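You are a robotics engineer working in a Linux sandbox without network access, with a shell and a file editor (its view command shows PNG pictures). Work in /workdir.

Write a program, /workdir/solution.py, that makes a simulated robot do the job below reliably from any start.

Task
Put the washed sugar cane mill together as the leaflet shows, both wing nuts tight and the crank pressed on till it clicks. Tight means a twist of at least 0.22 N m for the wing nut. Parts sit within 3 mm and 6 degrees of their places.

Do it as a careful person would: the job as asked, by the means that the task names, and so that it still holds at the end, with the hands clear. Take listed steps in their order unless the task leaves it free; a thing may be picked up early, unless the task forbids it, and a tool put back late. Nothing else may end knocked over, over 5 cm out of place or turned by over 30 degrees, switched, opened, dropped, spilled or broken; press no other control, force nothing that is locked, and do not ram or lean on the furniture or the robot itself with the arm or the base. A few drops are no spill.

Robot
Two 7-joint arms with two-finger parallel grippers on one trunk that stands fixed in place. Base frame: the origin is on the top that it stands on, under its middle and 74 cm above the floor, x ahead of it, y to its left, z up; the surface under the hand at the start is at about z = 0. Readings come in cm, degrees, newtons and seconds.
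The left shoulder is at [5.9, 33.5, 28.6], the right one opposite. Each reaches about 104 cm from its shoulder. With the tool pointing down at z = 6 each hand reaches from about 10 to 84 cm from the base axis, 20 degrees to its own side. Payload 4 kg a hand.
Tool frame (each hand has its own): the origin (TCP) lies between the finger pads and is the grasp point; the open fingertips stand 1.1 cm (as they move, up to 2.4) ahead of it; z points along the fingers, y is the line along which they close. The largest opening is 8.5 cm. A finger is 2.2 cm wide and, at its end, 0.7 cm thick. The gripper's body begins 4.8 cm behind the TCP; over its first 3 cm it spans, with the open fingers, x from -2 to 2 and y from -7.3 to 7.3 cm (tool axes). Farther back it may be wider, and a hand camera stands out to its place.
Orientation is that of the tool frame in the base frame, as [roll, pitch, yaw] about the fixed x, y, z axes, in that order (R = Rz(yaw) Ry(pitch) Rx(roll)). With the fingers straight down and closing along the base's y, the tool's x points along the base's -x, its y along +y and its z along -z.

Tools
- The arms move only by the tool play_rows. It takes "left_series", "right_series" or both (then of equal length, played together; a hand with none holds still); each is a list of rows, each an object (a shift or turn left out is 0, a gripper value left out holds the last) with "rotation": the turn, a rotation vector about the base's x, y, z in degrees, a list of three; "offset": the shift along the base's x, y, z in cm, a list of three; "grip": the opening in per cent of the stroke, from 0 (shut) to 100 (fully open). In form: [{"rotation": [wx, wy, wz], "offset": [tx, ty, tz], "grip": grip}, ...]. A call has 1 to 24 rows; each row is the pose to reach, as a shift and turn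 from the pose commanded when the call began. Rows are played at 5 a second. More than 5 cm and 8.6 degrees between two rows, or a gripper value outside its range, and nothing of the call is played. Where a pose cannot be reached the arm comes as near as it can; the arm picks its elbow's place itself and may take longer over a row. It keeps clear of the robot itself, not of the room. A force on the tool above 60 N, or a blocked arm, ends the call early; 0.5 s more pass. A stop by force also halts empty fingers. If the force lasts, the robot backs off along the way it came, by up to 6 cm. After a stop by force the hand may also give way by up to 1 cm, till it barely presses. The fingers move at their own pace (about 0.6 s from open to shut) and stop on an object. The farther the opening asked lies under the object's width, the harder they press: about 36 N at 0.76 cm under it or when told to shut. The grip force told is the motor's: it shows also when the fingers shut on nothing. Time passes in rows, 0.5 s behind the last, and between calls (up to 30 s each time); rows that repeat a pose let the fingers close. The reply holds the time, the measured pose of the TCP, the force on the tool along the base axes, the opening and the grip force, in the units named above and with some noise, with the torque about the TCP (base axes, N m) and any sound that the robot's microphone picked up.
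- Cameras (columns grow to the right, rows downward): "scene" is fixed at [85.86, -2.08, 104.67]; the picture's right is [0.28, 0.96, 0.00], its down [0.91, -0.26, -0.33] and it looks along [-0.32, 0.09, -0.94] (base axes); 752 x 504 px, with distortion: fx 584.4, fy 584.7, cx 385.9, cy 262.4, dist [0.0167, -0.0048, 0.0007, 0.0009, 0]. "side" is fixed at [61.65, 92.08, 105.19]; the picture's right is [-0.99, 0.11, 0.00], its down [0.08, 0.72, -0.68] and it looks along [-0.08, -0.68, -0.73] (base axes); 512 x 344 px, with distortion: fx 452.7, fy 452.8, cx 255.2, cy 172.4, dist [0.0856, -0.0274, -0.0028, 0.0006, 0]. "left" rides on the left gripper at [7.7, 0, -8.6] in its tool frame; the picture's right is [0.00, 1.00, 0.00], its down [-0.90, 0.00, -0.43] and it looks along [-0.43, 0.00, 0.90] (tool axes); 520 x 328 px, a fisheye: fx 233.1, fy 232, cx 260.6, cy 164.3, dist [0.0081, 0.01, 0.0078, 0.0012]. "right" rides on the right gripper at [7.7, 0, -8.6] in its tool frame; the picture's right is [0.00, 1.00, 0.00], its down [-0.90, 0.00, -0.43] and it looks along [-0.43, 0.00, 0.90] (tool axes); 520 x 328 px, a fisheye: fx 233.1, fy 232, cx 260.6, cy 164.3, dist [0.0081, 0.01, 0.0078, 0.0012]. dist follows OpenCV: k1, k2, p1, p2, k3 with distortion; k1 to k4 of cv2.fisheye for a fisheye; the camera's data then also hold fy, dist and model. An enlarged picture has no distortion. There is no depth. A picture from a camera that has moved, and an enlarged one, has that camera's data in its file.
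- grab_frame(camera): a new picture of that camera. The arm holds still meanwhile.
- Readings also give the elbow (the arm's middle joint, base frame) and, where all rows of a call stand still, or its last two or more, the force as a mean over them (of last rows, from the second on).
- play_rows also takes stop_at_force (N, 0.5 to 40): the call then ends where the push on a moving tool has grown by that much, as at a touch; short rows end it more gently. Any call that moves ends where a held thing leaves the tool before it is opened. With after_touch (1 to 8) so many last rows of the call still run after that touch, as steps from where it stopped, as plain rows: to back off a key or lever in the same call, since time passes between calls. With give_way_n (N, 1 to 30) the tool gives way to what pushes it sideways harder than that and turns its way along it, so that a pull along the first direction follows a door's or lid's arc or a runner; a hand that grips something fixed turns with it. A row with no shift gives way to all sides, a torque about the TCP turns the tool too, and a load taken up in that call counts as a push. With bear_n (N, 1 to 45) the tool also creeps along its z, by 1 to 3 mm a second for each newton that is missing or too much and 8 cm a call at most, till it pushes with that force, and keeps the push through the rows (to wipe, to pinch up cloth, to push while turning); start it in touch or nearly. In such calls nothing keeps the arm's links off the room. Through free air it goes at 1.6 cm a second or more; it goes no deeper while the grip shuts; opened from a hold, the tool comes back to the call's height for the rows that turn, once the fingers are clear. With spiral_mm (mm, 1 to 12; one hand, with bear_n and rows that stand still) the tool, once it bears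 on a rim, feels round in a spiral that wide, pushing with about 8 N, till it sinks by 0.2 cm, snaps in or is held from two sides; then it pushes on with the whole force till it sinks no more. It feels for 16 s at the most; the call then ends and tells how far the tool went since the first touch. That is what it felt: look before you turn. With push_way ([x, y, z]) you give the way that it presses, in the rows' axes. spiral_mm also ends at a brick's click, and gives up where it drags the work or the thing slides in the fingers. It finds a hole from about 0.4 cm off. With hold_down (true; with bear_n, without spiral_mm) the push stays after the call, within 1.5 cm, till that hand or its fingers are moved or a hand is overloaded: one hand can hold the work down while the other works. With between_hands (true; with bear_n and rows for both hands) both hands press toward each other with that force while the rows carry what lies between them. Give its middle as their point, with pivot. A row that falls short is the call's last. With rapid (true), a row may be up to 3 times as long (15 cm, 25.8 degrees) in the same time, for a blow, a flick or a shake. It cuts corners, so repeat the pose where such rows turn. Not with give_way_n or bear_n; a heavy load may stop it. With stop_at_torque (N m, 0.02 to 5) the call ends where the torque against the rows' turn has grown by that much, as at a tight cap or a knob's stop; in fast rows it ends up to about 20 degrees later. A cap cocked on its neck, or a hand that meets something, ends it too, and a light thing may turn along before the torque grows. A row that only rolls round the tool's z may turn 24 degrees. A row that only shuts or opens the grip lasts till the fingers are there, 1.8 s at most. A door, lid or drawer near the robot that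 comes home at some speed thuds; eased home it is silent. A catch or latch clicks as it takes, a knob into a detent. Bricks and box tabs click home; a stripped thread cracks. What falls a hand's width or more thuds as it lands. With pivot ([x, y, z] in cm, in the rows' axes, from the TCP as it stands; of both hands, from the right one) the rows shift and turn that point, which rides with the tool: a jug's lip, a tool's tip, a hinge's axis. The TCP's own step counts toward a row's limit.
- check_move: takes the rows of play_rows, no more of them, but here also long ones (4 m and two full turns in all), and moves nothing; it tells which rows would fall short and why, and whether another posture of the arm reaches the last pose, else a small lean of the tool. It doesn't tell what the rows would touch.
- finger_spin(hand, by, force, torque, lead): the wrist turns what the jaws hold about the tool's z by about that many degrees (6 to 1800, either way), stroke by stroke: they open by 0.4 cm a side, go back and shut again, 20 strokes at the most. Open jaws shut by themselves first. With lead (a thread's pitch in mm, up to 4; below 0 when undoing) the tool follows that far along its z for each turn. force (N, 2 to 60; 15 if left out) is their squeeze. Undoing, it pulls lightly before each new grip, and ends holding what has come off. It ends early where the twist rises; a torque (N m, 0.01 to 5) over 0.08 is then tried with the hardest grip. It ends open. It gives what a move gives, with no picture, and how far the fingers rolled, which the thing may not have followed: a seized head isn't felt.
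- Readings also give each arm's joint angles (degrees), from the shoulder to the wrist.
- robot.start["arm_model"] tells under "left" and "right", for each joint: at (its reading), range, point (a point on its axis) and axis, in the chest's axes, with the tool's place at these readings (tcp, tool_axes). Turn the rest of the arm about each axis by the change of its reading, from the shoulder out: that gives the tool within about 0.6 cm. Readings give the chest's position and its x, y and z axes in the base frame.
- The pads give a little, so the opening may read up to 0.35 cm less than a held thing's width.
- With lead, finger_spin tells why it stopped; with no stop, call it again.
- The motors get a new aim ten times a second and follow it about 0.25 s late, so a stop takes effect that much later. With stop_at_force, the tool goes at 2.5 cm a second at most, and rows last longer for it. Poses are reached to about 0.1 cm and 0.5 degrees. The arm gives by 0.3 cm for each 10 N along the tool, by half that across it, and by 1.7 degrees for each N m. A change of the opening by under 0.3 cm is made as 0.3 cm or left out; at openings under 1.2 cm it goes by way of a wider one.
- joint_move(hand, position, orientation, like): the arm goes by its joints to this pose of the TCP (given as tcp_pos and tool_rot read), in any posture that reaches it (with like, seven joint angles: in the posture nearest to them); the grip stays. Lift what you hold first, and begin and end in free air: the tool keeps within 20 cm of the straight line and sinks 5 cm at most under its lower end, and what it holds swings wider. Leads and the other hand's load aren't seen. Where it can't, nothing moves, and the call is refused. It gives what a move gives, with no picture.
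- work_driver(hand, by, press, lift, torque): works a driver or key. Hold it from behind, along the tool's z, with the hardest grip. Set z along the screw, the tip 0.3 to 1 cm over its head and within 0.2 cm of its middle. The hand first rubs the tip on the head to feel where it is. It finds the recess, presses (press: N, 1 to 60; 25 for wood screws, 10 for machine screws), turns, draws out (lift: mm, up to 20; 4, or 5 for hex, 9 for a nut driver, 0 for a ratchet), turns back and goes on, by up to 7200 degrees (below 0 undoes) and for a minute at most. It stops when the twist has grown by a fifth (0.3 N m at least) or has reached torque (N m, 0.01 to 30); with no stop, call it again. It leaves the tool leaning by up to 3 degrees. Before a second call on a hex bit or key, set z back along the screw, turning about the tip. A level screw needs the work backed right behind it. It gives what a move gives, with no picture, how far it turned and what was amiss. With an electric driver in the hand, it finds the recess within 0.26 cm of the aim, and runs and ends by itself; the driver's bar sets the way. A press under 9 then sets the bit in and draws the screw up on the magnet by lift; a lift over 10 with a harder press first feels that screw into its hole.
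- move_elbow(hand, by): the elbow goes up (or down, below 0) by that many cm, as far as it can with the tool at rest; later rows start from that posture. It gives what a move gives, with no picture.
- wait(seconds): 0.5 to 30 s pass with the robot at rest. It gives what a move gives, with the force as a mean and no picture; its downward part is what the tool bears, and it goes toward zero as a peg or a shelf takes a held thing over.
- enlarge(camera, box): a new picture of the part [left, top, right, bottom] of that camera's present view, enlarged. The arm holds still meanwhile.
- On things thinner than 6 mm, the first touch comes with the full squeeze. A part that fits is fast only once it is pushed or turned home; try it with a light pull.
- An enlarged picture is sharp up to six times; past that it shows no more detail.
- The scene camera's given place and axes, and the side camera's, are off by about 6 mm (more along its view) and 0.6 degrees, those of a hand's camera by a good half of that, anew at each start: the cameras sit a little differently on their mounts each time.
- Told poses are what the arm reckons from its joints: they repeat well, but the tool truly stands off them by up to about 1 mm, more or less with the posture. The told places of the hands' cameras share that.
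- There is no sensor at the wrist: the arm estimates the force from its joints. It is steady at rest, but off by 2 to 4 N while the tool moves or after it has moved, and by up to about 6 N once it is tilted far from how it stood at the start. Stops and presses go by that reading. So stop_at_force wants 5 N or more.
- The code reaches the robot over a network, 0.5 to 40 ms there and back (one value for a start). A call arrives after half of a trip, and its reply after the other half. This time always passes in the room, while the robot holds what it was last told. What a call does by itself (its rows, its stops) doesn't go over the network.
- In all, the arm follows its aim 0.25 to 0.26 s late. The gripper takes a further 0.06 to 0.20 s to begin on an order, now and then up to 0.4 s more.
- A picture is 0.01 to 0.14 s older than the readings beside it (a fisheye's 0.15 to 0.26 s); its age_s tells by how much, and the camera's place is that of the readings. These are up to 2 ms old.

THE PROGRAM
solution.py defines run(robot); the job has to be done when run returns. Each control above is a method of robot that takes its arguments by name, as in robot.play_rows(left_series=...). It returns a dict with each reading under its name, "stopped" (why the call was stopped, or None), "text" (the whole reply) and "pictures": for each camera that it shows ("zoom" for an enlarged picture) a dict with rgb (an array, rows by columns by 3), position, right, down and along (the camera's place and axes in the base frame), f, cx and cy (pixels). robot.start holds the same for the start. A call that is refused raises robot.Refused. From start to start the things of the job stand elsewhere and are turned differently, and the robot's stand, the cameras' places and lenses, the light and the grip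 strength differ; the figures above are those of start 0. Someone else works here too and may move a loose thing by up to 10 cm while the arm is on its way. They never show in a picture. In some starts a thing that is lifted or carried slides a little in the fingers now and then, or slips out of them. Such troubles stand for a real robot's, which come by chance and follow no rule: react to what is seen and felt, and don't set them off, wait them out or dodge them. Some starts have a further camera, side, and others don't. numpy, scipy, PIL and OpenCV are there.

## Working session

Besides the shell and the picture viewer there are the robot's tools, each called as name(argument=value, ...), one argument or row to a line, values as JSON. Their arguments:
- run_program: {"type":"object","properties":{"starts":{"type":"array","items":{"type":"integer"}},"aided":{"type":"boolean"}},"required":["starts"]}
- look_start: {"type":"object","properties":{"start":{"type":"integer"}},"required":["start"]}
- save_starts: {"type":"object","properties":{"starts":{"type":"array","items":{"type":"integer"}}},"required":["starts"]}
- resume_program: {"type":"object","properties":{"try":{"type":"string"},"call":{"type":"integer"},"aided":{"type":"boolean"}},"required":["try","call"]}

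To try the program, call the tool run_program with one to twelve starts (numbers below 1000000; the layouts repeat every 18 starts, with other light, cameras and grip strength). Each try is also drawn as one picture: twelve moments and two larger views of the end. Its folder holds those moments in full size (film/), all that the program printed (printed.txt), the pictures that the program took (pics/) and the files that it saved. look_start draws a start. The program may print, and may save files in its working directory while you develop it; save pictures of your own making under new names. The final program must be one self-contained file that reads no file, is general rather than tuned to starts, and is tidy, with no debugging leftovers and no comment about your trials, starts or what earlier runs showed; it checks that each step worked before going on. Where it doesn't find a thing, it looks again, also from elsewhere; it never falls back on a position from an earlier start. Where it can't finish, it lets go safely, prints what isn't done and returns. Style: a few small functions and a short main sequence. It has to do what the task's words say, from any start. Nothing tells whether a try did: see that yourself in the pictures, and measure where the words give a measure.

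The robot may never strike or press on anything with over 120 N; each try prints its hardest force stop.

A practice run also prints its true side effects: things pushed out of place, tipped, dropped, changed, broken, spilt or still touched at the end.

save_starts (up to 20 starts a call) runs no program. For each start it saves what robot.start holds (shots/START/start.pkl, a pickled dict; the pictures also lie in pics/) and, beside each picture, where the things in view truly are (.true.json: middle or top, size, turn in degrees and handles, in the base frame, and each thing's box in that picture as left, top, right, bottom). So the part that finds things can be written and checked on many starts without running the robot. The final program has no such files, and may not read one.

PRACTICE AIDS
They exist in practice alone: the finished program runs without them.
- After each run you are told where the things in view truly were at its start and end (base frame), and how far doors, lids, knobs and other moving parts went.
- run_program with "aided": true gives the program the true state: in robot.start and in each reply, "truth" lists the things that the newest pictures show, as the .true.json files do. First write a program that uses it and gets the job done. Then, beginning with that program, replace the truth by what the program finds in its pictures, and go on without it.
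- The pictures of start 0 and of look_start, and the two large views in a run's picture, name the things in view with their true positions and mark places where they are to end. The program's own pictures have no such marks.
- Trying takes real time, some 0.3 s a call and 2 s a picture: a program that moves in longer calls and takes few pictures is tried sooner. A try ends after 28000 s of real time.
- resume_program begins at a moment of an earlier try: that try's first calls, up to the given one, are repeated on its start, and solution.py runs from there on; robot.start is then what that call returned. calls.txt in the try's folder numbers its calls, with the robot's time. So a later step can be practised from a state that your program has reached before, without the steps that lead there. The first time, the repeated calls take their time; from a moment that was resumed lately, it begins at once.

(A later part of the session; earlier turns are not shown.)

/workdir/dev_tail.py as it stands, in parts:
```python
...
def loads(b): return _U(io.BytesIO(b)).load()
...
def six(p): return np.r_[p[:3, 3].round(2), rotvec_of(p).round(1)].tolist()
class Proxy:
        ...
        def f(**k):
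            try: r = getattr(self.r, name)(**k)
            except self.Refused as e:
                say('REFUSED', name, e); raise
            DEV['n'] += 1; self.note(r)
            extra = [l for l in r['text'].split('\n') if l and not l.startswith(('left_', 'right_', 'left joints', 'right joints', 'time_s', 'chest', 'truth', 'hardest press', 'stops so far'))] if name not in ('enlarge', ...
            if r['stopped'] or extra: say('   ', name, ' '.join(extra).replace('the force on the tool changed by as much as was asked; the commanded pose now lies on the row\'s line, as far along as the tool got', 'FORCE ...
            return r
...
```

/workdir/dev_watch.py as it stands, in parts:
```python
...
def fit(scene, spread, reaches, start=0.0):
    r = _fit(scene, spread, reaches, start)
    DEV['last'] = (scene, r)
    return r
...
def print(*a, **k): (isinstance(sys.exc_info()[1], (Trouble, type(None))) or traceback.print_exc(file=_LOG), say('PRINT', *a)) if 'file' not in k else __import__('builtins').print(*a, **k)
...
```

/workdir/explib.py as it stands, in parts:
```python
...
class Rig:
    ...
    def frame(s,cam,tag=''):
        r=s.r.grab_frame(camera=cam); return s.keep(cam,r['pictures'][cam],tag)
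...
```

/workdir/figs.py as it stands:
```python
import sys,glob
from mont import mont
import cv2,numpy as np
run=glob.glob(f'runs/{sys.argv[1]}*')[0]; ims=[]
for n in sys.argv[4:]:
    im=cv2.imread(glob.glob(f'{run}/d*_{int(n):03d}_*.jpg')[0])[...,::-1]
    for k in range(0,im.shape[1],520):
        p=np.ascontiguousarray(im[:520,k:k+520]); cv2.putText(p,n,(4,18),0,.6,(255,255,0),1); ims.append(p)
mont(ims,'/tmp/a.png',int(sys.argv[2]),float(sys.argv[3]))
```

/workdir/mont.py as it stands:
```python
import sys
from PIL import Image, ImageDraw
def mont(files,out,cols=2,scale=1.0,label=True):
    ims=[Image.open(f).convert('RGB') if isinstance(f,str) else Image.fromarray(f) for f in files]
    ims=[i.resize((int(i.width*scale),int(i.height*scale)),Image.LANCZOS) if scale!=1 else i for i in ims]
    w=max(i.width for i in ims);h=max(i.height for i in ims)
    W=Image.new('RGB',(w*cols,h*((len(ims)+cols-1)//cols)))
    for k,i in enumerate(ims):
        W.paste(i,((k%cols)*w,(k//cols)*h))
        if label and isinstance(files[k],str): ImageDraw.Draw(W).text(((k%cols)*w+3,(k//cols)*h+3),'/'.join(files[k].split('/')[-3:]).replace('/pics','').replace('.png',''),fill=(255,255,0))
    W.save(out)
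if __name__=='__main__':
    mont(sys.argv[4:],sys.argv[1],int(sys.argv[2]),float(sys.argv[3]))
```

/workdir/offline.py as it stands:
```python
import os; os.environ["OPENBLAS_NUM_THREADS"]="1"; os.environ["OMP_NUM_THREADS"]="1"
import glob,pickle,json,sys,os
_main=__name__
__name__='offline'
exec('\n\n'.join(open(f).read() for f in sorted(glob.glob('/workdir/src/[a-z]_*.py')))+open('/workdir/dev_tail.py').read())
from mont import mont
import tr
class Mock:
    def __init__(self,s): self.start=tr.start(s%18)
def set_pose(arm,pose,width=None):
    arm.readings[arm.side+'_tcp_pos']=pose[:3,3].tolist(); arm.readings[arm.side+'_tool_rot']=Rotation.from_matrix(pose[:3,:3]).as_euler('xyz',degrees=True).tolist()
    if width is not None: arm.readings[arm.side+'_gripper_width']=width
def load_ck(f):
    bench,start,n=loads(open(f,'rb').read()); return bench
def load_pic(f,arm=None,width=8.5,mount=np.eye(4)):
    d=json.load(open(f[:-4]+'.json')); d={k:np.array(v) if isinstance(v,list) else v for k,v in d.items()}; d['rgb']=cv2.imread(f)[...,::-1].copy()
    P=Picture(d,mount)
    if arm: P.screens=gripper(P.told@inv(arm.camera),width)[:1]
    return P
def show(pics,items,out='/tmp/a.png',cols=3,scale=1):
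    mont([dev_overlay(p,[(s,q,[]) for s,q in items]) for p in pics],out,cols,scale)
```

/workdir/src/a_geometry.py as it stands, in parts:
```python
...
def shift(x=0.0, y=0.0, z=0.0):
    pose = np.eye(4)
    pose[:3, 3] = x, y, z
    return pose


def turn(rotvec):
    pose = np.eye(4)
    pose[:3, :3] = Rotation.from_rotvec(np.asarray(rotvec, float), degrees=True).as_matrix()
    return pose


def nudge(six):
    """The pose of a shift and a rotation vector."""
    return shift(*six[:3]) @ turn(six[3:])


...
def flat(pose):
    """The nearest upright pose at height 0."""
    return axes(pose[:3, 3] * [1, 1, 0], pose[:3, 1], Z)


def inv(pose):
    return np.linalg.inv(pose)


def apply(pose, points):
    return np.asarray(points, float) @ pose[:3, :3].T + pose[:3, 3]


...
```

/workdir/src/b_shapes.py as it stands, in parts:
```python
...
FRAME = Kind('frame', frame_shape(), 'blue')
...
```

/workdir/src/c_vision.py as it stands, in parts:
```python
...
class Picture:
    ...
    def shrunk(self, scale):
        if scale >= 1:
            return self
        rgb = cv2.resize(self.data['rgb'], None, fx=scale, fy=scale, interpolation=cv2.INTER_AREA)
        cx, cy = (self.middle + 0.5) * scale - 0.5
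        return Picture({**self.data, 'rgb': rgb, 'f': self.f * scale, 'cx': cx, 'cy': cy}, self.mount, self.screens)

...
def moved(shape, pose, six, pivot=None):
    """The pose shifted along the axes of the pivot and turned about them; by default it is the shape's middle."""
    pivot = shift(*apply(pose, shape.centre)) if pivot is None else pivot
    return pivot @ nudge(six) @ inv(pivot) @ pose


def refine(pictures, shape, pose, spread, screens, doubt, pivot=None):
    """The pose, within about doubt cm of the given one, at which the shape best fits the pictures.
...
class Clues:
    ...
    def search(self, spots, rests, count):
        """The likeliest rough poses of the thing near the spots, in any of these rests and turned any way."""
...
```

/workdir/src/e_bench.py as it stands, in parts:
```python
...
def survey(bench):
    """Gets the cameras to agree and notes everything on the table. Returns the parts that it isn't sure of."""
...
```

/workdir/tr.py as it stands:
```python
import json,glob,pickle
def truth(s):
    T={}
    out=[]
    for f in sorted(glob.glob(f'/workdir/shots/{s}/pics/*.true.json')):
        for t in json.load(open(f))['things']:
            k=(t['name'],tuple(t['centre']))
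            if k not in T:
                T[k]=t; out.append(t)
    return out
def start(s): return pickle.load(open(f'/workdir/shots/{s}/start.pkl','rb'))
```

View /tmp/a.png

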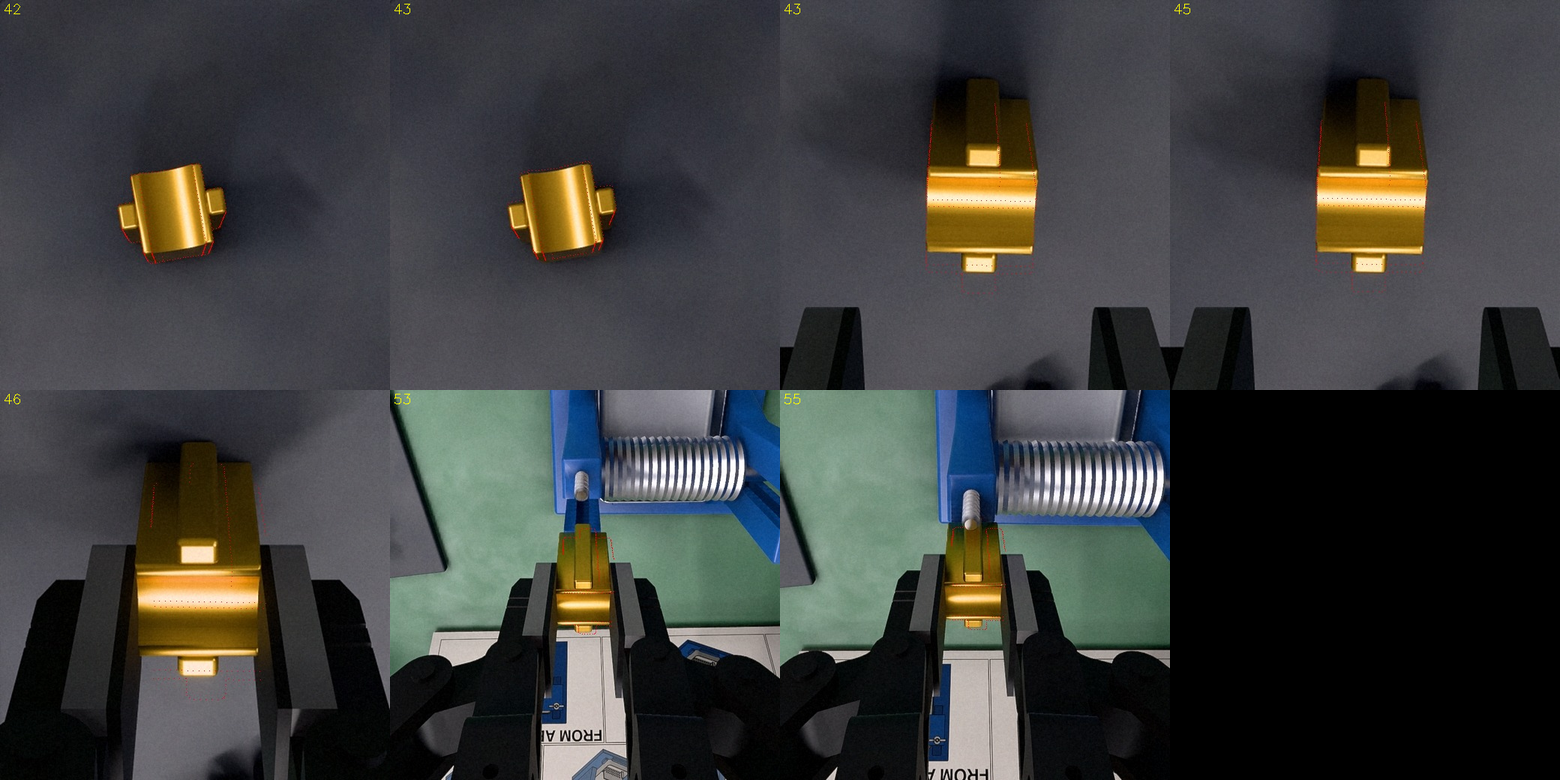

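```bash
cd /workdir && grep -h -A1 "calibrated" runs/0[345]*/log.txt | grep shares | sed 's/.*shares//' | python3 -c "
import sys,ast,numpy as np
S=np.array([ast.literal_eval(l.strip()) for l in sys.stdin]); print(len(S)); print(np.sort(S.min(1))[:30])"; grep -A1 "calibrated" runs/0[345]*/log.txt | grep -B1 "shares.*0\.[3-6][0-9]*[],]" | cut -c1-170 | head -40; grep -h "merit frame\|sightings frame" runs/051_start128/log.txt | cut -c1-250;  python3 figs.py 051_start128 4 0.75 1
```

```text
143
[0.08 0.08 0.1  0.12 0.14 0.14 0.25 0.27 0.48 0.55 0.61 0.62 0.63 0.63
 0.64 0.65 0.66 0.66 0.67 0.67 0.67 0.68 0.68 0.68 0.69 0.69 0.7  0.7
 0.7  0.71]
runs/030_start46/log.txt:[58 75s] calibrated left [0.33, 0.15, -0.13, 0.4, -0.2, 0.6] err [0.33, 0.28, 0.15] yaw 125.0/126.0 tilt 0.0/0 (call 58)
runs/030_start46/log.txt-[58 75s]    shares [0.27, 0.47, 0.68, 0.82]
--
runs/031_start48/log.txt:[56 87s] calibrated left [0.2, 0.01, 0.38, -0.0, -0.1, 0.0] err [-0.02, 0.07, 0.15] yaw 153.5/153.0 tilt 0.0/0 (call 56)
runs/031_start48/log.txt-[56 87s]    shares [0.73, 0.76, 0.63, 0.75]
--
runs/031_start51/log.txt:[56 68s] calibrated left [0.43, 0.09, -0.54, 0.0, 0.1, -0.1] err [0.0, -0.02, 0.15] yaw 152.2/152.0 tilt 0.0/0 (call 56)
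runs/031_start51/log.txt-[56 68s]    shares [0.81, 0.78, 0.68, 0.85]
--
runs/031_start53/log.txt:[55 98s] calibrated left [0.01, -0.16, 0.93, 0.5, 0.2, -0.0] err [-0.07, 0.04, 0.16] yaw 125.8/126.0 tilt 0.0/0 (call 55)
runs/031_start53/log.txt-[55 99s]    shares [0.65, 0.72, 0.79, 0.73]
--
runs/032_start59/log.txt:[36 59s] calibrated right [-0.12, -0.23, 0.22, 0.2, 0.2, -0.1] err [0.06, -0.07, 0.16] yaw 100.0/99.0 tilt 0.0/0 (call 36)
runs/032_start59/log.txt-[36 59s]    shares [0.68, 0.66, 0.81, 0.64]
--
runs/032_start63/log.txt:[54 90s] calibrated left [-0.16, 0.05, 0.05, 0.2, 0.2, 0.1] err [0.08, -0.0, 0.15] yaw 139.5/140.0 tilt 0.0/0 (call 54)
runs/032_start63/log.txt-[54 90s]    shares [0.72, 0.77, 0.66, 0.78]
--
runs/033_start63/log.txt:[55 59s] calibrated left [-0.18, 0.03, 0.05, 0.2, 0.2, 0.2] err [0.07, -0.01, 0.15] yaw 139.6/140.0 tilt 0.0/0 (call 55)
runs/033_start63/log.txt-[55 59s]    shares [0.72, 0.77, 0.67, 0.75]
--
runs/034_start57/log.txt:[55 73s] calibrated left [-0.18, 0.13, -0.15, -0.1, 0.2, -0.8] err [0.0, 0.11, 0.15] yaw 164.7/164.0 tilt 0.0/0 (call 55)
runs/034_start57/log.txt-[55 73s]    shares [0.7, 0.82, 0.74, 0.63]
--
runs/034_start59/log.txt:[36 47s] calibrated right [0.01, -0.21, 0.24, 0.3, -0.1, 0.1] err [0.08, -0.05, 0.16] yaw 99.7/99.0 tilt 0.0/0 (call 36)
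runs/034_start59/log.txt-[36 47s]    shares [0.71, 0.69, 0.79, 0.72]
--
runs/034_start63/log.txt:[34 46s] calibrated right [0.17, -0.24, 0.09, 0.0, -0.2, 0.2] err [-0.01, -0.06, 0.16] yaw 139.6/140.0 tilt 0.0/0 (call 34)
runs/034_start63/log.txt-[34 46s]    shares [0.81, 0.75, 0.12, 0.3]
--
runs/034_start63/log.txt:[54 71s] calibrated left [-0.14, 0.02, 0.07, 0.2, 0.1, 0.1] err [0.08, -0.01, 0.15] yaw 139.5/140.0 tilt 0.0/0 (call 54)
runs/034_start63/log.txt-[54 71s]    shares [0.72, 0.77, 0.67, 0.78]
--
runs/037_start69/log.txt:[35 37s] calibrated right [0.13, -0.31, -1.01, -0.1, -0.2, 0.1] err [0.01, 0.05, 0.17] yaw 152.1/152.0 tilt 0.0/0 (call 35)
runs/037_start69/log.txt-[35 37s]    shares [0.66, 0.78, 0.74, 0.75]
--
runs/037_start69/log.txt:[56 65s] calibrated left [0.21, 0.16, 0.46, 0.3, 0.4, -0.2] err [0.02, 0.02, 0.14] yaw 152.1/152.0 tilt 0.0/0 (call 56)
runs/037_start69/log.txt-[56 65s]    shares [0.77, 0.74, 0.68, 0.79]
--
runs/037_start70/log.txt:[57 78s] calibrated left [0.27, -0.03, 0.68, 0.0, -0.3, -0.3] err [0.13, 0.02, 0.13] yaw 108.9/109.0 tilt 0.0/0 (call 57)
[13 28s] sightings frame [(2.22, 0.65), (1.34, 0.32), (1.23, 0.27), (1.06, 0.23), (1.02, 0.28), (0.93, 0.21)] err [0.58, -0.05, -0.15] yaw 128.2/128.0 tilt 0.0/0 (call 13)
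[13 28s] merit frame 2.22
```

View /tmp/a.png

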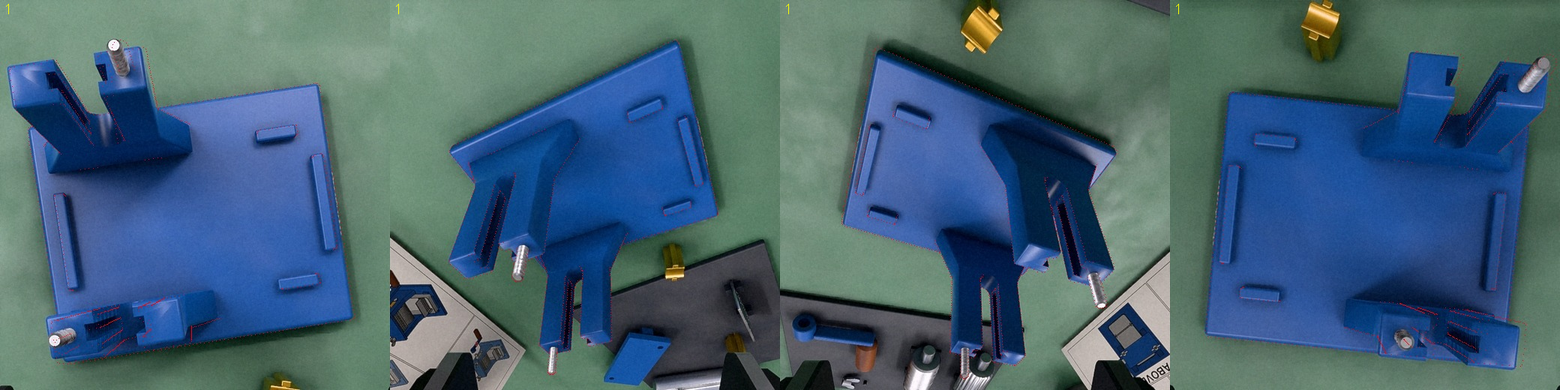

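```bash
cd /workdir && cat > t_cal.py <<'E'
exec(open('/workdir/offline.py').read())
import re,ast
def case(run,k):
    calls=[int(l.split()[0]) for l in open(run+'/calls.txt') if l.split()[-1]=='enlarge']
    fs=sorted(glob.glob(run+'/pics/*_zoom.png'),key=lambda f:int(f.split('/')[-1].split('_')[0]))
    b=load_ck(glob.glob(run+'/ck_*survey.pkl')[0]); arm=(b.right,b.left)[k]
    pics=[load_pic(f,arm) for f in fs[10+4*k:14+4*k]]
    return b,arm,pics
def settle(pictures,rough,scales=(0.05, 0.1, 0.2, 0.4, 1.0),verbose=False):
    numbers=0.0; shape=FRAME.shape
    for scale in scales:
        small = [picture.shrunk(scale) for picture in pictures]
        numbers, shares = fit(lambda n: [(p, p.told @ nudge(n[6:]), shape, moved(shape, rough, n[:6]), []) for p in small],
                              [2, 2, 0.01, 0.01, 0.01, 2, 0.4, 0.4, 0.6, 0.4, 0.4, 0.4], (5, 4, 3, 2), numbers)
        if verbose: print('     ',scale,np.round(shares,2),numbers[[0,1,5]].round(2),numbers[6:].round(2))
    return shares,moved(shape, rough, numbers[:6]),numbers[6:]
if _main=='__main__':
    b,arm,pics=case('runs/051_start128',0)
    true=shift(46.6,-2.5)@turn(Z*128)
    print(six(b.frame.pose))
    for way in (0*X,X,-X,Y,-Y):
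        s,p,m=settle(pics,shift(*1.5*way+[0.58,-0.05,0])@true,verbose=not way.any()); print(np.round(s,2),six(p),m.round(2))
    for p in pics:
        r=refine([p],FRAME.shape,true,[.5,.5,.5,1,1,1],[],1.5); print(six(r[0]),r[1],six(p.told))
E
time python3 t_cal.py; sed -n 14,42p runs/051_start128/calls.txt | tr '\n' ';'
```

```text
[46.68, -2.56, 0.01, -0.0, 0.0, 128.3]
      0.05 [0.79 0.7  0.73 0.77] [-0.39 -0.25  1.1 ] [-0.07 -0.02 -0.12  0.1   0.    0.  ]
      0.1 [0.84 0.78 0.85 0.78] [-0.44 -0.13  0.89] [-0.06 -0.16 -0.48 -0.16  0.12 -0.21]
      0.2 [0.8  0.79 0.8  0.79] [-0.5  -0.1   1.16] [-0.   -0.24 -0.5  -0.31  0.07 -0.53]
      0.4 [0.68 0.83 0.73 0.81] [-0.48 -0.11  1.54] [-0.15 -0.35 -0.44 -0.51  0.35 -0.64]
      1.0 [0.46 0.8  0.83 0.39] [-0.53 -0.13  2.13] [-0.41 -0.29 -0.54 -0.41  0.79 -1.16]
[0.46 0.8  0.83 0.39] [46.65, -2.68, 0.01, 0.0, -0.0, 130.1] [-0.41 -0.29 -0.54 -0.41  0.79 -1.16]
[0.47 0.8  0.83 0.4 ] [46.65, -2.68, 0.01, 0.0, -0.0, 130.1] [-0.41 -0.29 -0.54 -0.42  0.79 -1.15]
[0.47 0.8  0.83 0.39] [46.65, -2.69, 0.01, 0.0, -0.0, 130.1] [-0.41 -0.29 -0.54 -0.41  0.79 -1.15]
[0.47 0.8  0.83 0.39] [46.65, -2.68, 0.01, 0.0, -0.0, 130.1] [-0.41 -0.29 -0.54 -0.41  0.79 -1.16]
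[0.47 0.8  0.83 0.39] [46.65, -2.69, 0.01, 0.0, 0.0, 130.1] [-0.41 -0.29 -0.54 -0.42  0.8  -1.15]
[46.58, -2.75, -0.51, -0.1, 0.4, 128.7] 0.884353280341277 [49.08, -5.84, 34.49, 173.0, 46.5, 0.1]
[46.93, -3.0, -0.09, -0.4, -0.1, 128.5] 0.8946027821829619 [42.5, 14.99, 27.65, 128.2, 16.8, 7.9]
[46.11, -2.62, -0.31, -0.3, 0.7, 128.6] 0.906560135331718 [62.93, -11.61, 27.72, 72.0, -124.4, -58.6]
[46.69, -2.61, -0.26, -0.8, 0.4, 128.7] 0.8600204904774288 [44.41, 0.16, 34.45, 68.3, -166.2, -0.4]
14 23.2 s play_rows;15 24.0 s play_rows;16 25.0 s wait;17 25.0 s enlarge;18 27.7 s play_rows;19 29.2 s move_elbow;20 30.8 s play_rows;21 32.1 s move_elbow;22 33.1 s play_rows;23 33.8 s play_rows;24 34.8 s wait;25 34.8 s enlarge;26 36.9 s play_rows;27 37.6 s play_rows;28 38.3 s play_rows;29 39.3 s wait;30 39.3 s enlarge;31 41.6 s play_rows;32 43.1 s play_rows;33 43.9 s play_rows;34 44.9 s wait;35 44.9 s enlarge;36 47.0 s play_rows;37 48.1 s move_elbow;38 48.8 s play_rows;39 49.5 s play_rows;40 50.5 s wait;41 50.5 s enlarge;42 57.5 s play_rows;
real	0m5.159s
user	0m4.623s
sys	0m0.495s
```

```bash
cd /workdir && cat > t_cal2.py <<'E'
exec(open('/workdir/t_cal.py').read().split("if _main")[0])
def loose(pictures,rough,numbers,sp,sa,ms=(0.4,0.4,0.6,0.4,0.4,0.4),scales=(0.2,0.4,1.0)):
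    shape=FRAME.shape
    for scale in scales:
        small = [picture.shrunk(scale) for picture in pictures]
        numbers, shares = fit(lambda n: [(p, p.told @ nudge(n[6:12]) @ nudge(n[12+6*k:18+6*k]), shape, moved(shape, rough, n[:6]), []) for k,p in enumerate(small)],
                              [2, 2, 0.01, 0.01, 0.01, 2, *ms]+([sp]*3+[sa]*3)*4, (5, 4, 3, 2), numbers)
    return shares,moved(shape, rough, numbers[:6]),numbers[6:12],numbers[12:]
runs=[r for r in sorted(glob.glob('runs/03[2-9]*')+glob.glob('runs/0[45]*')) if glob.glob(r+'/ck_*survey.pkl')]
out={}
for run in runs[int(sys.argv[1])::2]:
    L=open(run+'/log.txt').read()
    if L.count('calibrated')!=2 or 'survey:' in L: continue
    for k in (0,1):
        try: b,arm,pics=case(run,k)
        except Exception as e: print(run,e); continue
        G=[]
        for m in re.finditer(r"grasp \['(.*?)'\].*share (\S+) fig (\d+) err (\[.*?\]).*call (\d+)",L):
            try: ps,shape,_,_,_,_,_,r=loads(open(f'{run}/f{int(m[3]):03d}.pkl','rb').read())
            except Exception: continue
            e=np.array(ast.literal_eval(m[4])); p=ps[-1]
            if np.allclose(p.mount,arm.mount) and np.abs(e).max()<0.6 and float(m[2])>0.5 and m[1]!='juice pan':
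                mid=apply(r[0],shape.centre); G.append((p.told,apply(inv(p.pose),mid),mid-e,m[1]))
        rough=flat(b.frame.pose); V={'old':(arm.mount,)}
        for name,sp,sa in (('a',0.05,0.1),('b',0.1,0.2),('c',0.03,0.03)):
            s,p,m,rest=loose(pics,rough,0.0,sp,sa); V[name]=(nudge(m),s,p,rest,m)
        out[run,k]=(G,V,re.findall(r'calibrated.*yaw \S+/(\S+)',L)[k])
pickle.dump(out,open(f'/tmp/cal{sys.argv[1]}.pkl','wb'))
E
(timeout 570 python3 t_cal2.py 0 > /tmp/c0.txt 2>&1 &); time timeout 570 python3 t_cal2.py 1; sleep 5; cat /tmp/c0.txt; ls -la /tmp/cal?.pkl
```

```text
-rw-r--r-- 1 agent agent 222666 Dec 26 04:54 /tmp/cal0.pkl
-rw-r--r-- 1 agent agent 233034 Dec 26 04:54 /tmp/cal1.pkl
real	1m46.916s
user	1m30.286s
sys	0m14.044s
```

```bash
cd /workdir && python3 - <<'E'
import glob,re,ast
for f in sorted(glob.glob('runs/04[09]*/log.txt')+glob.glob('runs/05*/log.txt')):
    s=''
    for l in open(f):
        m=re.search(r'\] (stopped|tight \w+) (\[.*?\]) F .* T (\[.*?\]) w (\S+) roll (\S+)',l)
        if m: s+=f" {m[1][0] if m[1][0]=='s' else m[1][6]}:{ast.literal_eval(m[3])[2]:.2f}/w{m[4]}" + (' |' if m[1]=='tight True' else '')
    g=re.search(r'taken wing nut width \S+ force (\S+)',open(f).read())
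    if s: print(f[5:-8],g and g[1],s)
E
```

```text
040_start76 38.3  s:-0.19/w0.41 T:0.35/w0.41 | s:-0.16/w0.41 T:0.37/w0.44 |
040_start77 29.3  s:-0.04/w0.41 T:0.46/w0.44 | s:-0.01/w0.41 T:0.56/w0.48 |
040_start78 29.0  s:-0.24/w0.4 T:0.26/w0.44 | s:-0.15/w0.4 T:0.36/w0.44 |
040_start81 35.6  s:-0.16/w0.39 T:0.35/w0.45 | s:-0.17/w0.39 T:0.31/w0.39 |
040_start85 33.0  s:-0.04/w0.42 T:0.48/w0.46 | s:0.06/w0.42 T:0.54/w0.46 |
051_start121 32.5  s:-0.28/w0.4 T:0.20/w0.45 | s:-0.19/w0.4 F:0.17/w0.45 s:0.48/w0.45 F:0.53/w0.72 s:0.50/w1.07 F:0.79/w1.48 s:0.75/w1.65 F:1.11/w2.0 s:0.67/w1.85 T:1.26/w2.05 |
051_start122 29.8  s:-0.11/w0.4 T:0.51/w0.44 | s:-0.07/w0.4 T:0.48/w0.44 |
051_start123 34.8  s:-0.13/w0.4 T:0.41/w0.44 | s:-0.11/w0.4 T:0.46/w0.44 |
051_start124 41.6  s:-0.07/w0.4 T:0.47/w0.44 | s:0.13/w0.4 F:0.08/w0.4 s:0.04/w0.4 T:0.60/w0.44 |
051_start125 43.0  s:-0.52/w0.39 T:0.25/w0.45 | s:-0.12/w0.39 T:0.50/w0.45 |
051_start126 31.5  s:-0.07/w0.41 T:0.44/w0.43 | s:-0.03/w0.41 T:0.45/w0.43 |
051_start127 35.3  s:-0.07/w0.41 T:0.45/w0.44 | s:-0.22/w0.41 T:0.24/w0.44 |
051_start129 43.3  s:-0.18/w0.4 T:0.45/w0.43 | s:-0.09/w0.4 T:0.51/w0.4 |
051_start130 35.1  s:0.14/w0.4 F:0.50/w0.44 s:0.37/w0.44 T:0.86/w0.57 | s:-0.06/w0.4 F:-0.02/w0.4 s:-0.05/w0.4 T:0.52/w0.44 |
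051_start131 33.2  s:-0.10/w0.39 T:0.39/w0.44 | s:-0.18/w0.39 T:0.32/w0.44 |
051_start132 38.7  s:-0.16/w0.41 T:0.31/w0.43 | s:-0.08/w0.41 T:0.42/w0.43 |
```

```bash
cd /workdir; wc -l src/*.py; cat src/e_bench.py
```

```text
  228 src/a_geometry.py
  210 src/b_shapes.py
  268 src/c_vision.py
  157 src/d_arm.py
  309 src/e_bench.py
  207 src/f_plans.py
  201 src/g_handling.py
  237 src/h_steps.py
   58 src/i_main.py
 1875 total
# ---------------------------------------------------------------- what stands where, and getting about

DOWN = axes((0, 0, 0), -Y, -Z)
CUBE = box(SIDES, SIDES, SIDES)
NOWHERE = shift(z=-1000)
# The leans of a hand at which its camera looks down, the best first.
FROM_ABOVE, ASLANT = (25, 10, -5, 40, -20, 55), (-10, -25, 55, 5, 25, 40)


class Thing:
    """A thing on the table, or, once it has a seat, a part that sits in the frame."""

    def __init__(self, kind, pose):
        self.kind, self.shape, self.pose, self.seat = kind, kind.shape, pose, None

    @property
    def middle(self):
        return self.kind.middle(self.pose)

    @property
    def corners(self):
        return apply(self.pose, self.shape.corners)


class Bench:
    """The robot's arms and what it knows of the table. Misses are the tool's poses at which a grip has failed."""

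    def __init__(self, robot):
        self.robot, self.things, self.frame, self.table = robot, [], None, None
        readings = dict(robot.start)
        self.left, self.right = self.arms = [Arm(robot, side, readings) for side in ('left', 'right')]
        self.scene_mount, self.misses, self.frame_moved = np.eye(4), [], False
        self.fixtures = [(MAST, np.eye(4))] + [(COLUMN, shift(*arm.shoulder[:2])) for arm in self.arms]

    def all_of(self, *kinds):
        return [thing for thing in self.things if thing.kind in kinds]

    def placed(self, *but):
        """The things that no hand holds, as a list of (shape, pose)."""
        but = (*but, *(arm.held for arm in self.arms))
        return [(thing.shape, thing.pose) for thing in self.things if thing not in but]

    def set_frame(self, pose):
        self.frame.pose = pose
        for thing in self.things:
            thing.pose = thing.pose if thing.seat is None else pose @ thing.seat

    def other(self, arm):
        return self.right if arm is self.left else self.left

    def nearest_first(self, point):
        return sorted(self.arms, key=lambda arm: np.linalg.norm(point - arm.shoulder))

    def from_edge(self, point):
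        """How far inside the table's outline a point lies."""
        return cv2.pointPolygonTest(self.table, (float(point[0]), float(point[1])), True)

    def level(self, point):
        """The height of the table or board under a point."""
        return max([0.0] + [BOARD_TOP for board in self.all_of(*BOARDS)
                            if board.shape.distance(apply(inv(board.pose), [[*point[:2], BOARD_TOP / 2]]))[0] < 0])

    def over_mill(self, point):
        return (np.abs(apply(inv(self.frame.pose), point)[:2]) < FRAME.shape.high[:2]).all()

    def room(self, arm, pose, width, enough, *but):
        """How far the arm at this pose keeps from everything, but no more than enough."""
        body, other = arm.body(pose, width), self.other(arm)
        spare = clearance(body, other.body(other.pose, other.width), enough + 3) - 3
        return min(spare, clearance(body[1:], self.fixtures, enough),
                   clearance(body, self.placed(*but), enough), *(lowest(*piece) for piece in body))


def around(points, margin):
    return (points[:, None] + margin * CUBE).reshape(-1, 3)


def raised(pose, height):
    return shift(z=max(0.0, height - pose[2, 3])) @ pose


def waypoints(arm, start, goal):
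    """Poses that a way from start to goal may pass: some over both ends and some strewn over the table."""
    poses = [shift(z=rise) @ end for end in (start, goal) for rise in (4, 10, 18, 28)]
    poses += [end @ shift(z=-15) for end in (start, goal)]
    poses += [arm.links(arm.posture(shift(z=4) @ end) - np.eye(6)[1] * back + np.eye(6)[4] * back * keep)[2]
              for end in (start, goal) for back in (10, 22, 35) for keep in (0, 1)]
    poses += [arm.links(posture)[2] for posture in np.random.default_rng(0).uniform(LOWEST, HIGHEST, (1500, 6))]
    return [pose for pose in poses if arm.slack(pose) > 1 and pose[2, 2] < 0.05 and 12 < pose[0, 3] and pose[2, 3] < 55
            and abs(pose[1, 3]) < 68]


def route(bench, arm, goal, berth):
    """The corners of a short way to the goal that, but for its ends, gives everything this berth; None if there is none."""
    start = arm.pose
    poses = [start, goal, *waypoints(arm, start, goal)]
    postures = np.array([arm.posture(pose) for pose in poses]) * [1, 1, 0.7, 0.5, 0.5, 0.2]
    lengths = np.linalg.norm(postures[:, None] - postures, axis=2) + 3
    rooms = [min(bench.room(arm, end, arm.width, 1.5) - 0.4, 0.8) for end in (start, goal)]

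    @functools.lru_cache(None)
    def free(a, b):
        for pose in arm.sweep(poses[a], poses[b], 2, 8):
            margin = min(berth, *(room + 0.12 * gap(pose, end)[0] for room, end in zip(rooms, (start, goal))))
            if bench.room(arm, pose, arm.width, max(margin, 0) + 0.1) < margin:
                return False
        return True

    for _ in range(400):
        previous, path = dijkstra(lengths, indices=1, return_predecessors=True)[1], [0]
        while path[-1] > 1 or len(path) == 1:
            path.append(previous[path[-1]])
        if path[-1] < 0:
            return None
        blocked = next((pair for pair in zip(path, path[1:]) if not free(*pair)), None)
        if blocked is None:
            return [poses[k] for k in path]
        lengths[blocked] = lengths[blocked[::-1]] = np.inf
    return None


def travel(bench, arm, goal):
    """Takes the hand through free air to the goal."""
    corners = arm.slack(goal) > 0 and (route(bench, arm, goal, 2.5) or route(bench, arm, goal, 1.2))
    if not corners:
        raise Trouble(f'the {arm.side} arm has no free way')
    step, angle = (3.5, 7.0) if arm.held else (6.0, 12.0)
    arm.follow([pose for a, b in zip(corners, corners[1:]) for pose in (*arm.sweep(a, b, step, angle), b)], not arm.held)
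    arm.follow([goal], not arm.held)


def go(bench, arm, goal):
    """Like travel, after the other arm has made way."""
    park(bench, bench.other(arm))
    travel(bench, arm, goal)


def parking(arm):
    return shift(22, arm.outward * 62, 38) @ turn(Z * arm.outward * 60) @ DOWN


def park(bench, arm):
    if gap(arm.pose, parking(arm))[0] > 2:
        travel(bench, arm, parking(arm))


# ---------------------------------------------------------------- finding the things

def scene_picture(bench):
    """A sharp picture of the whole table."""
    height, width = bench.robot.start['pictures']['scene']['rgb'].shape[:2]
    boxes = [[max(0, i * width / 3 - 4), max(0, j * height / 3 - 3),
              min(width, (i + 1) * width / 3 + 4), min(height, (j + 1) * height / 3 + 3)]
             for i in range(3) for j in range(3)]
    tiles = [bench.robot.enlarge(camera='scene', box=part)['pictures']['zoom'] for part in boxes]
    return Picture(mosaic(tiles), bench.scene_mount, bench.fixtures)


def sightings(bench, pictures, kind, spots, cell, *but):
    """(merit, share of edges confirmed, pose) of what looks like this kind near the spots, the best first.

    The first picture is searched. With a second one from elsewhere, the thing may also lean.
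    """
    picture, found = pictures[0], []
    others = [(thing.shape, thing.pose) for thing in bench.things
              if thing not in but and (thing.kind not in BOARDS or kind in BOARDS)]
    leaflet = [(thing.shape, thing.pose) for thing in bench.all_of(LEAFLET)]
    hidden = picture.covered(others + picture.screens, 4) | picture.covered(leaflet, 2.5 / picture.grain(spots[0]))
    ground = picture.on_level(np.mgrid[:picture.size[0]:8, :picture.size[1]:8].T, 0.0)
    beyond = np.array([[bench.from_edge(point) < 2 for point in row] for row in ground], np.uint8)
    hidden |= cv2.resize(beyond, picture.size, interpolation=cv2.INTER_NEAREST) > 0
    clues = Clues(picture, kind, np.mean(spots, 0), cell, hidden)
    tries = [(at_rest, pose) for pose in clues.search(spots, kind.rests, 6)]
    if len(pictures) > 1:
        tries += [(leaning, pose) for pose in [pose for _, pose in tries[:3]] + clues.search(spots, kind.slants, 12)]
    for settle, pose in tries:
        middle, eye = kind.middle(pose), picture.pose[:3, 3]
        rise = bench.level(middle) * (kind in PARTS)
        pose = shift(*(eye - middle) * rise / (eye - middle)[2]) @ pose
        pose, share = settle(pictures, kind, pose, others, 0.2 + kind.shape.radius / 8)
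        merit = 2 * share + clues.likeness(pose, kind.shape.top(pose))[clues.half, clues.half]
        if settle is leaning:
            sunk = -min(lowest(kind.shape, pose), clearance([(kind.shape, pose)], bench.placed(*but), 0.0))
            merit -= 0.2 + max(sunk - 0.15, 0)
        found.append((merit, share, pose))
    return sorted(found, key=lambda sighting: -sighting[0])


def table_spots(bench, step, around=(45, 0), reach=75):
    """Points on the table, step apart, within reach of a place."""
    offsets = np.arange(-(reach // step), reach // step + 1) * step
    spots = [np.array([around[0] + x, around[1] + y, 0.0]) for x in offsets for y in offsets]
    return [spot for spot in spots if bench.from_edge(spot) > -step / 2]


def add_best(bench, picture, kind):
    """Notes the thing of this kind that the picture shows best. Returns the merit of that sighting."""
    merit, _, pose = (*sightings(bench, [picture], kind, table_spots(bench, 16), 10), (0, 0, NOWHERE))[0]
    bench.things.append(Thing(kind, pose))
    return merit


def add_leaflet(bench, pictures):
    """Notes the leaflet: a light card that faces the frame, with the green table before and beside it."""
    card = apply(CARD, [(x, y, 0) for x in np.linspace(-20, 20, 11) for y in (1, 4, 9, 15, 22, 28)])
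    around = np.vstack([[(x, -11, 0) for x in np.linspace(-20, 20, 11)],
                        apply(CARD, [(22.5 * side, y, 0) for side in SIDES for y in (1, 3, 5, 8, 11, 14)])])
    points, weights = np.vstack([card, around]), np.r_[np.ones(len(card)), np.full(len(around), -2.0)]
    spots, best = np.array(table_spots(bench, 1.5, bench.frame.middle / 4, 40)), (-np.inf, None)
    votes = [np.pad((p.colours['light'] - p.colours['green']) * ~p.covered(p.screens), 1) for p in pictures]
    for rotation in (turn(Z * yaw) for yaw in range(0, 360, 3)):
        facing = spots[unit(spots - bench.frame.middle) @ rotation[:3, 1] > 0.3]
        scores = np.zeros(len(facing))
        for picture, vote in zip(pictures, votes):
            pixels = np.clip(picture.project(facing[:, None] + apply(rotation, points)) + 1, 0, picture.size + 1).astype(int)
            scores += vote[pixels[..., 1], pixels[..., 0]] @ weights
        if len(facing) and scores.max() > best[0]:
            best = scores.max(), shift(*facing[scores.argmax()]) @ rotation
    bench.things.append(Thing(LEAFLET, refine(pictures[-1:], LEAFLET.shape, best[1], [1, 1, 0.01, 0.01, 0.01, 3], [], 2.5)[0]))


def viewpoint(bench, arm, target, distance, leans, roll, unlike=()):
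    """A free pose of the hand from which its camera looks at the target, or None; an early lean and the wrist
    near that roll are best. The view is to differ from those of the unlike pictures."""
    poses = []
    for (rank, lean), yaw in itertools.product(enumerate(leans), range(0, 360, 15)):
        tool = turn(Z * yaw) @ DOWN @ turn(Y * lean)
        pose = shift(*target - apply(tool @ arm.camera, [0, -0.15 * distance, distance])) @ tool
        alike = any(tilt_of(picture.pose[:3, 3] - target, (pose @ arm.camera)[:3, 3] - target) < 22 for picture in unlike)
        if arm.slack(pose) > 6:
            poses.append((35 * rank + abs(arm.posture(pose)[5] - roll) + 300 * alike, pose))
    return next((pose for _, pose in sorted(poses, key=lambda pair: pair[0])
                 if clearance(arm.body(pose, 8.5), bench.placed(), 3) >= 3
                 and clearance(gripper(pose, 8.5), bench.fixtures, 3) >= 3), None)


def view(bench, target, distance, unlike=()):
    """Brings a hand's camera over the target, or to one side if there are pictures of it already. Returns that arm."""
    for arm in bench.nearest_first(target):
        roll = np.clip(arm.posture(arm.pose)[5], -60, 60)
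        pose = viewpoint(bench, arm, target, distance, ASLANT if unlike else FROM_ABOVE, roll, unlike)
        if pose is not None:
            arm.set_width(8.5)
            go(bench, arm, pose)
            return arm
    raise Trouble('no hand can look there')


def calibrate(bench, arm):
    """Looks at the frame from several sides to learn how the hand's camera truly sits, and where the frame is."""
    frame, pictures = bench.frame, []
    for roll, leans in ((-110, (25, 5, -10)), (-50, (-25, -10, 5, 25)), (50, (-25, -10, 5, 25)), (110, (25, 5, -10))):
        pose = viewpoint(bench, arm, frame.middle, 27, leans, roll)
        if pose is None:
            raise Trouble(f'the {arm.side} hand cannot look at the frame')
        go(bench, arm, pose)
        pictures.append(arm.look(frame.corners))

    def settle(rough):
        numbers = 0.0
        for scale in (0.05, 0.1, 0.2, 0.4, 1.0):
            small = [picture.shrunk(scale) for picture in pictures]
            numbers, shares = fit(lambda n: [(p, p.told @ nudge(n[6:]), frame.shape, moved(frame.shape, rough, n[:6]), [])
                                             for p in small],
                                  [2, 2, 0.01, 0.01, 0.01, 2, 0.4, 0.4, 0.6, 0.4, 0.4, 0.4], (5, 4, 3, 2), numbers)
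        return min(shares), moved(frame.shape, rough, numbers[:6]), nudge(numbers[6:])

    share, pose, mount = max((settle(shift(*1.5 * way) @ flat(frame.pose)) for way in (0 * X, X, -X, Y, -Y)),
                             key=lambda result: result[0])
    if share < 0.45:
        raise Trouble('the frame is not where it seemed to be')
    arm.mount = mount
    bench.set_frame(pose)


def find_frame(bench):
    """Looks for the frame anew, around the place where it was."""
    frame, seated = bench.frame, [thing for thing in bench.things if thing.seat is not None]
    picture = view(bench, frame.middle, 36).look()
    seen = sightings(bench, [picture], FRAME, table_spots(bench, 7, frame.middle, 14), 4.5, frame, *seated)
    if not seen or seen[0][0] < 1:
        raise Trouble('the frame is not to be seen')
    bench.set_frame(seen[0][2])
    bench.frame_moved = False


def survey(bench):
    """Gets the cameras to agree and notes everything on the table. Returns the parts that it isn't sure of."""
    for arm in bench.arms:
        arm.slide(raised(arm.pose, 40), 4.5)
        arm.swing_to(parking(arm))
    picture = scene_picture(bench)
    bench.table, bench.things = table_outline(picture), []
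    if add_best(bench, picture, FRAME) < 1:
        raise Trouble('the frame is not to be seen')
    bench.frame = bench.things[0]
    go(bench, bench.right, shift(*bench.frame.pose[:2, 3] - (5, 8), 36) @ DOWN @ turn(Y * -6))
    add_leaflet(bench, [picture, bench.right.look()])
    told = bench.frame.middle
    for arm in (bench.right, bench.left):
        calibrate(bench, arm)
    picture.mount = bench.scene_mount = inv(picture.told) @ shift(*(bench.frame.middle - told) * [1, 1, 0]) @ picture.pose
    bench.table = table_outline(picture)
    for kind in BOARDS:
        add_best(bench, picture, kind)
        board = bench.things[-1]
        close = view(bench, board.middle, 32).look()
        board.pose = kind.nearest(at_rest([close], kind, board.pose, bench.placed(board), 1.2)[0], bench.frame.pose)
    return [bench.things[-1] for kind in PARTS if add_best(bench, picture, kind) < 1.9]
```

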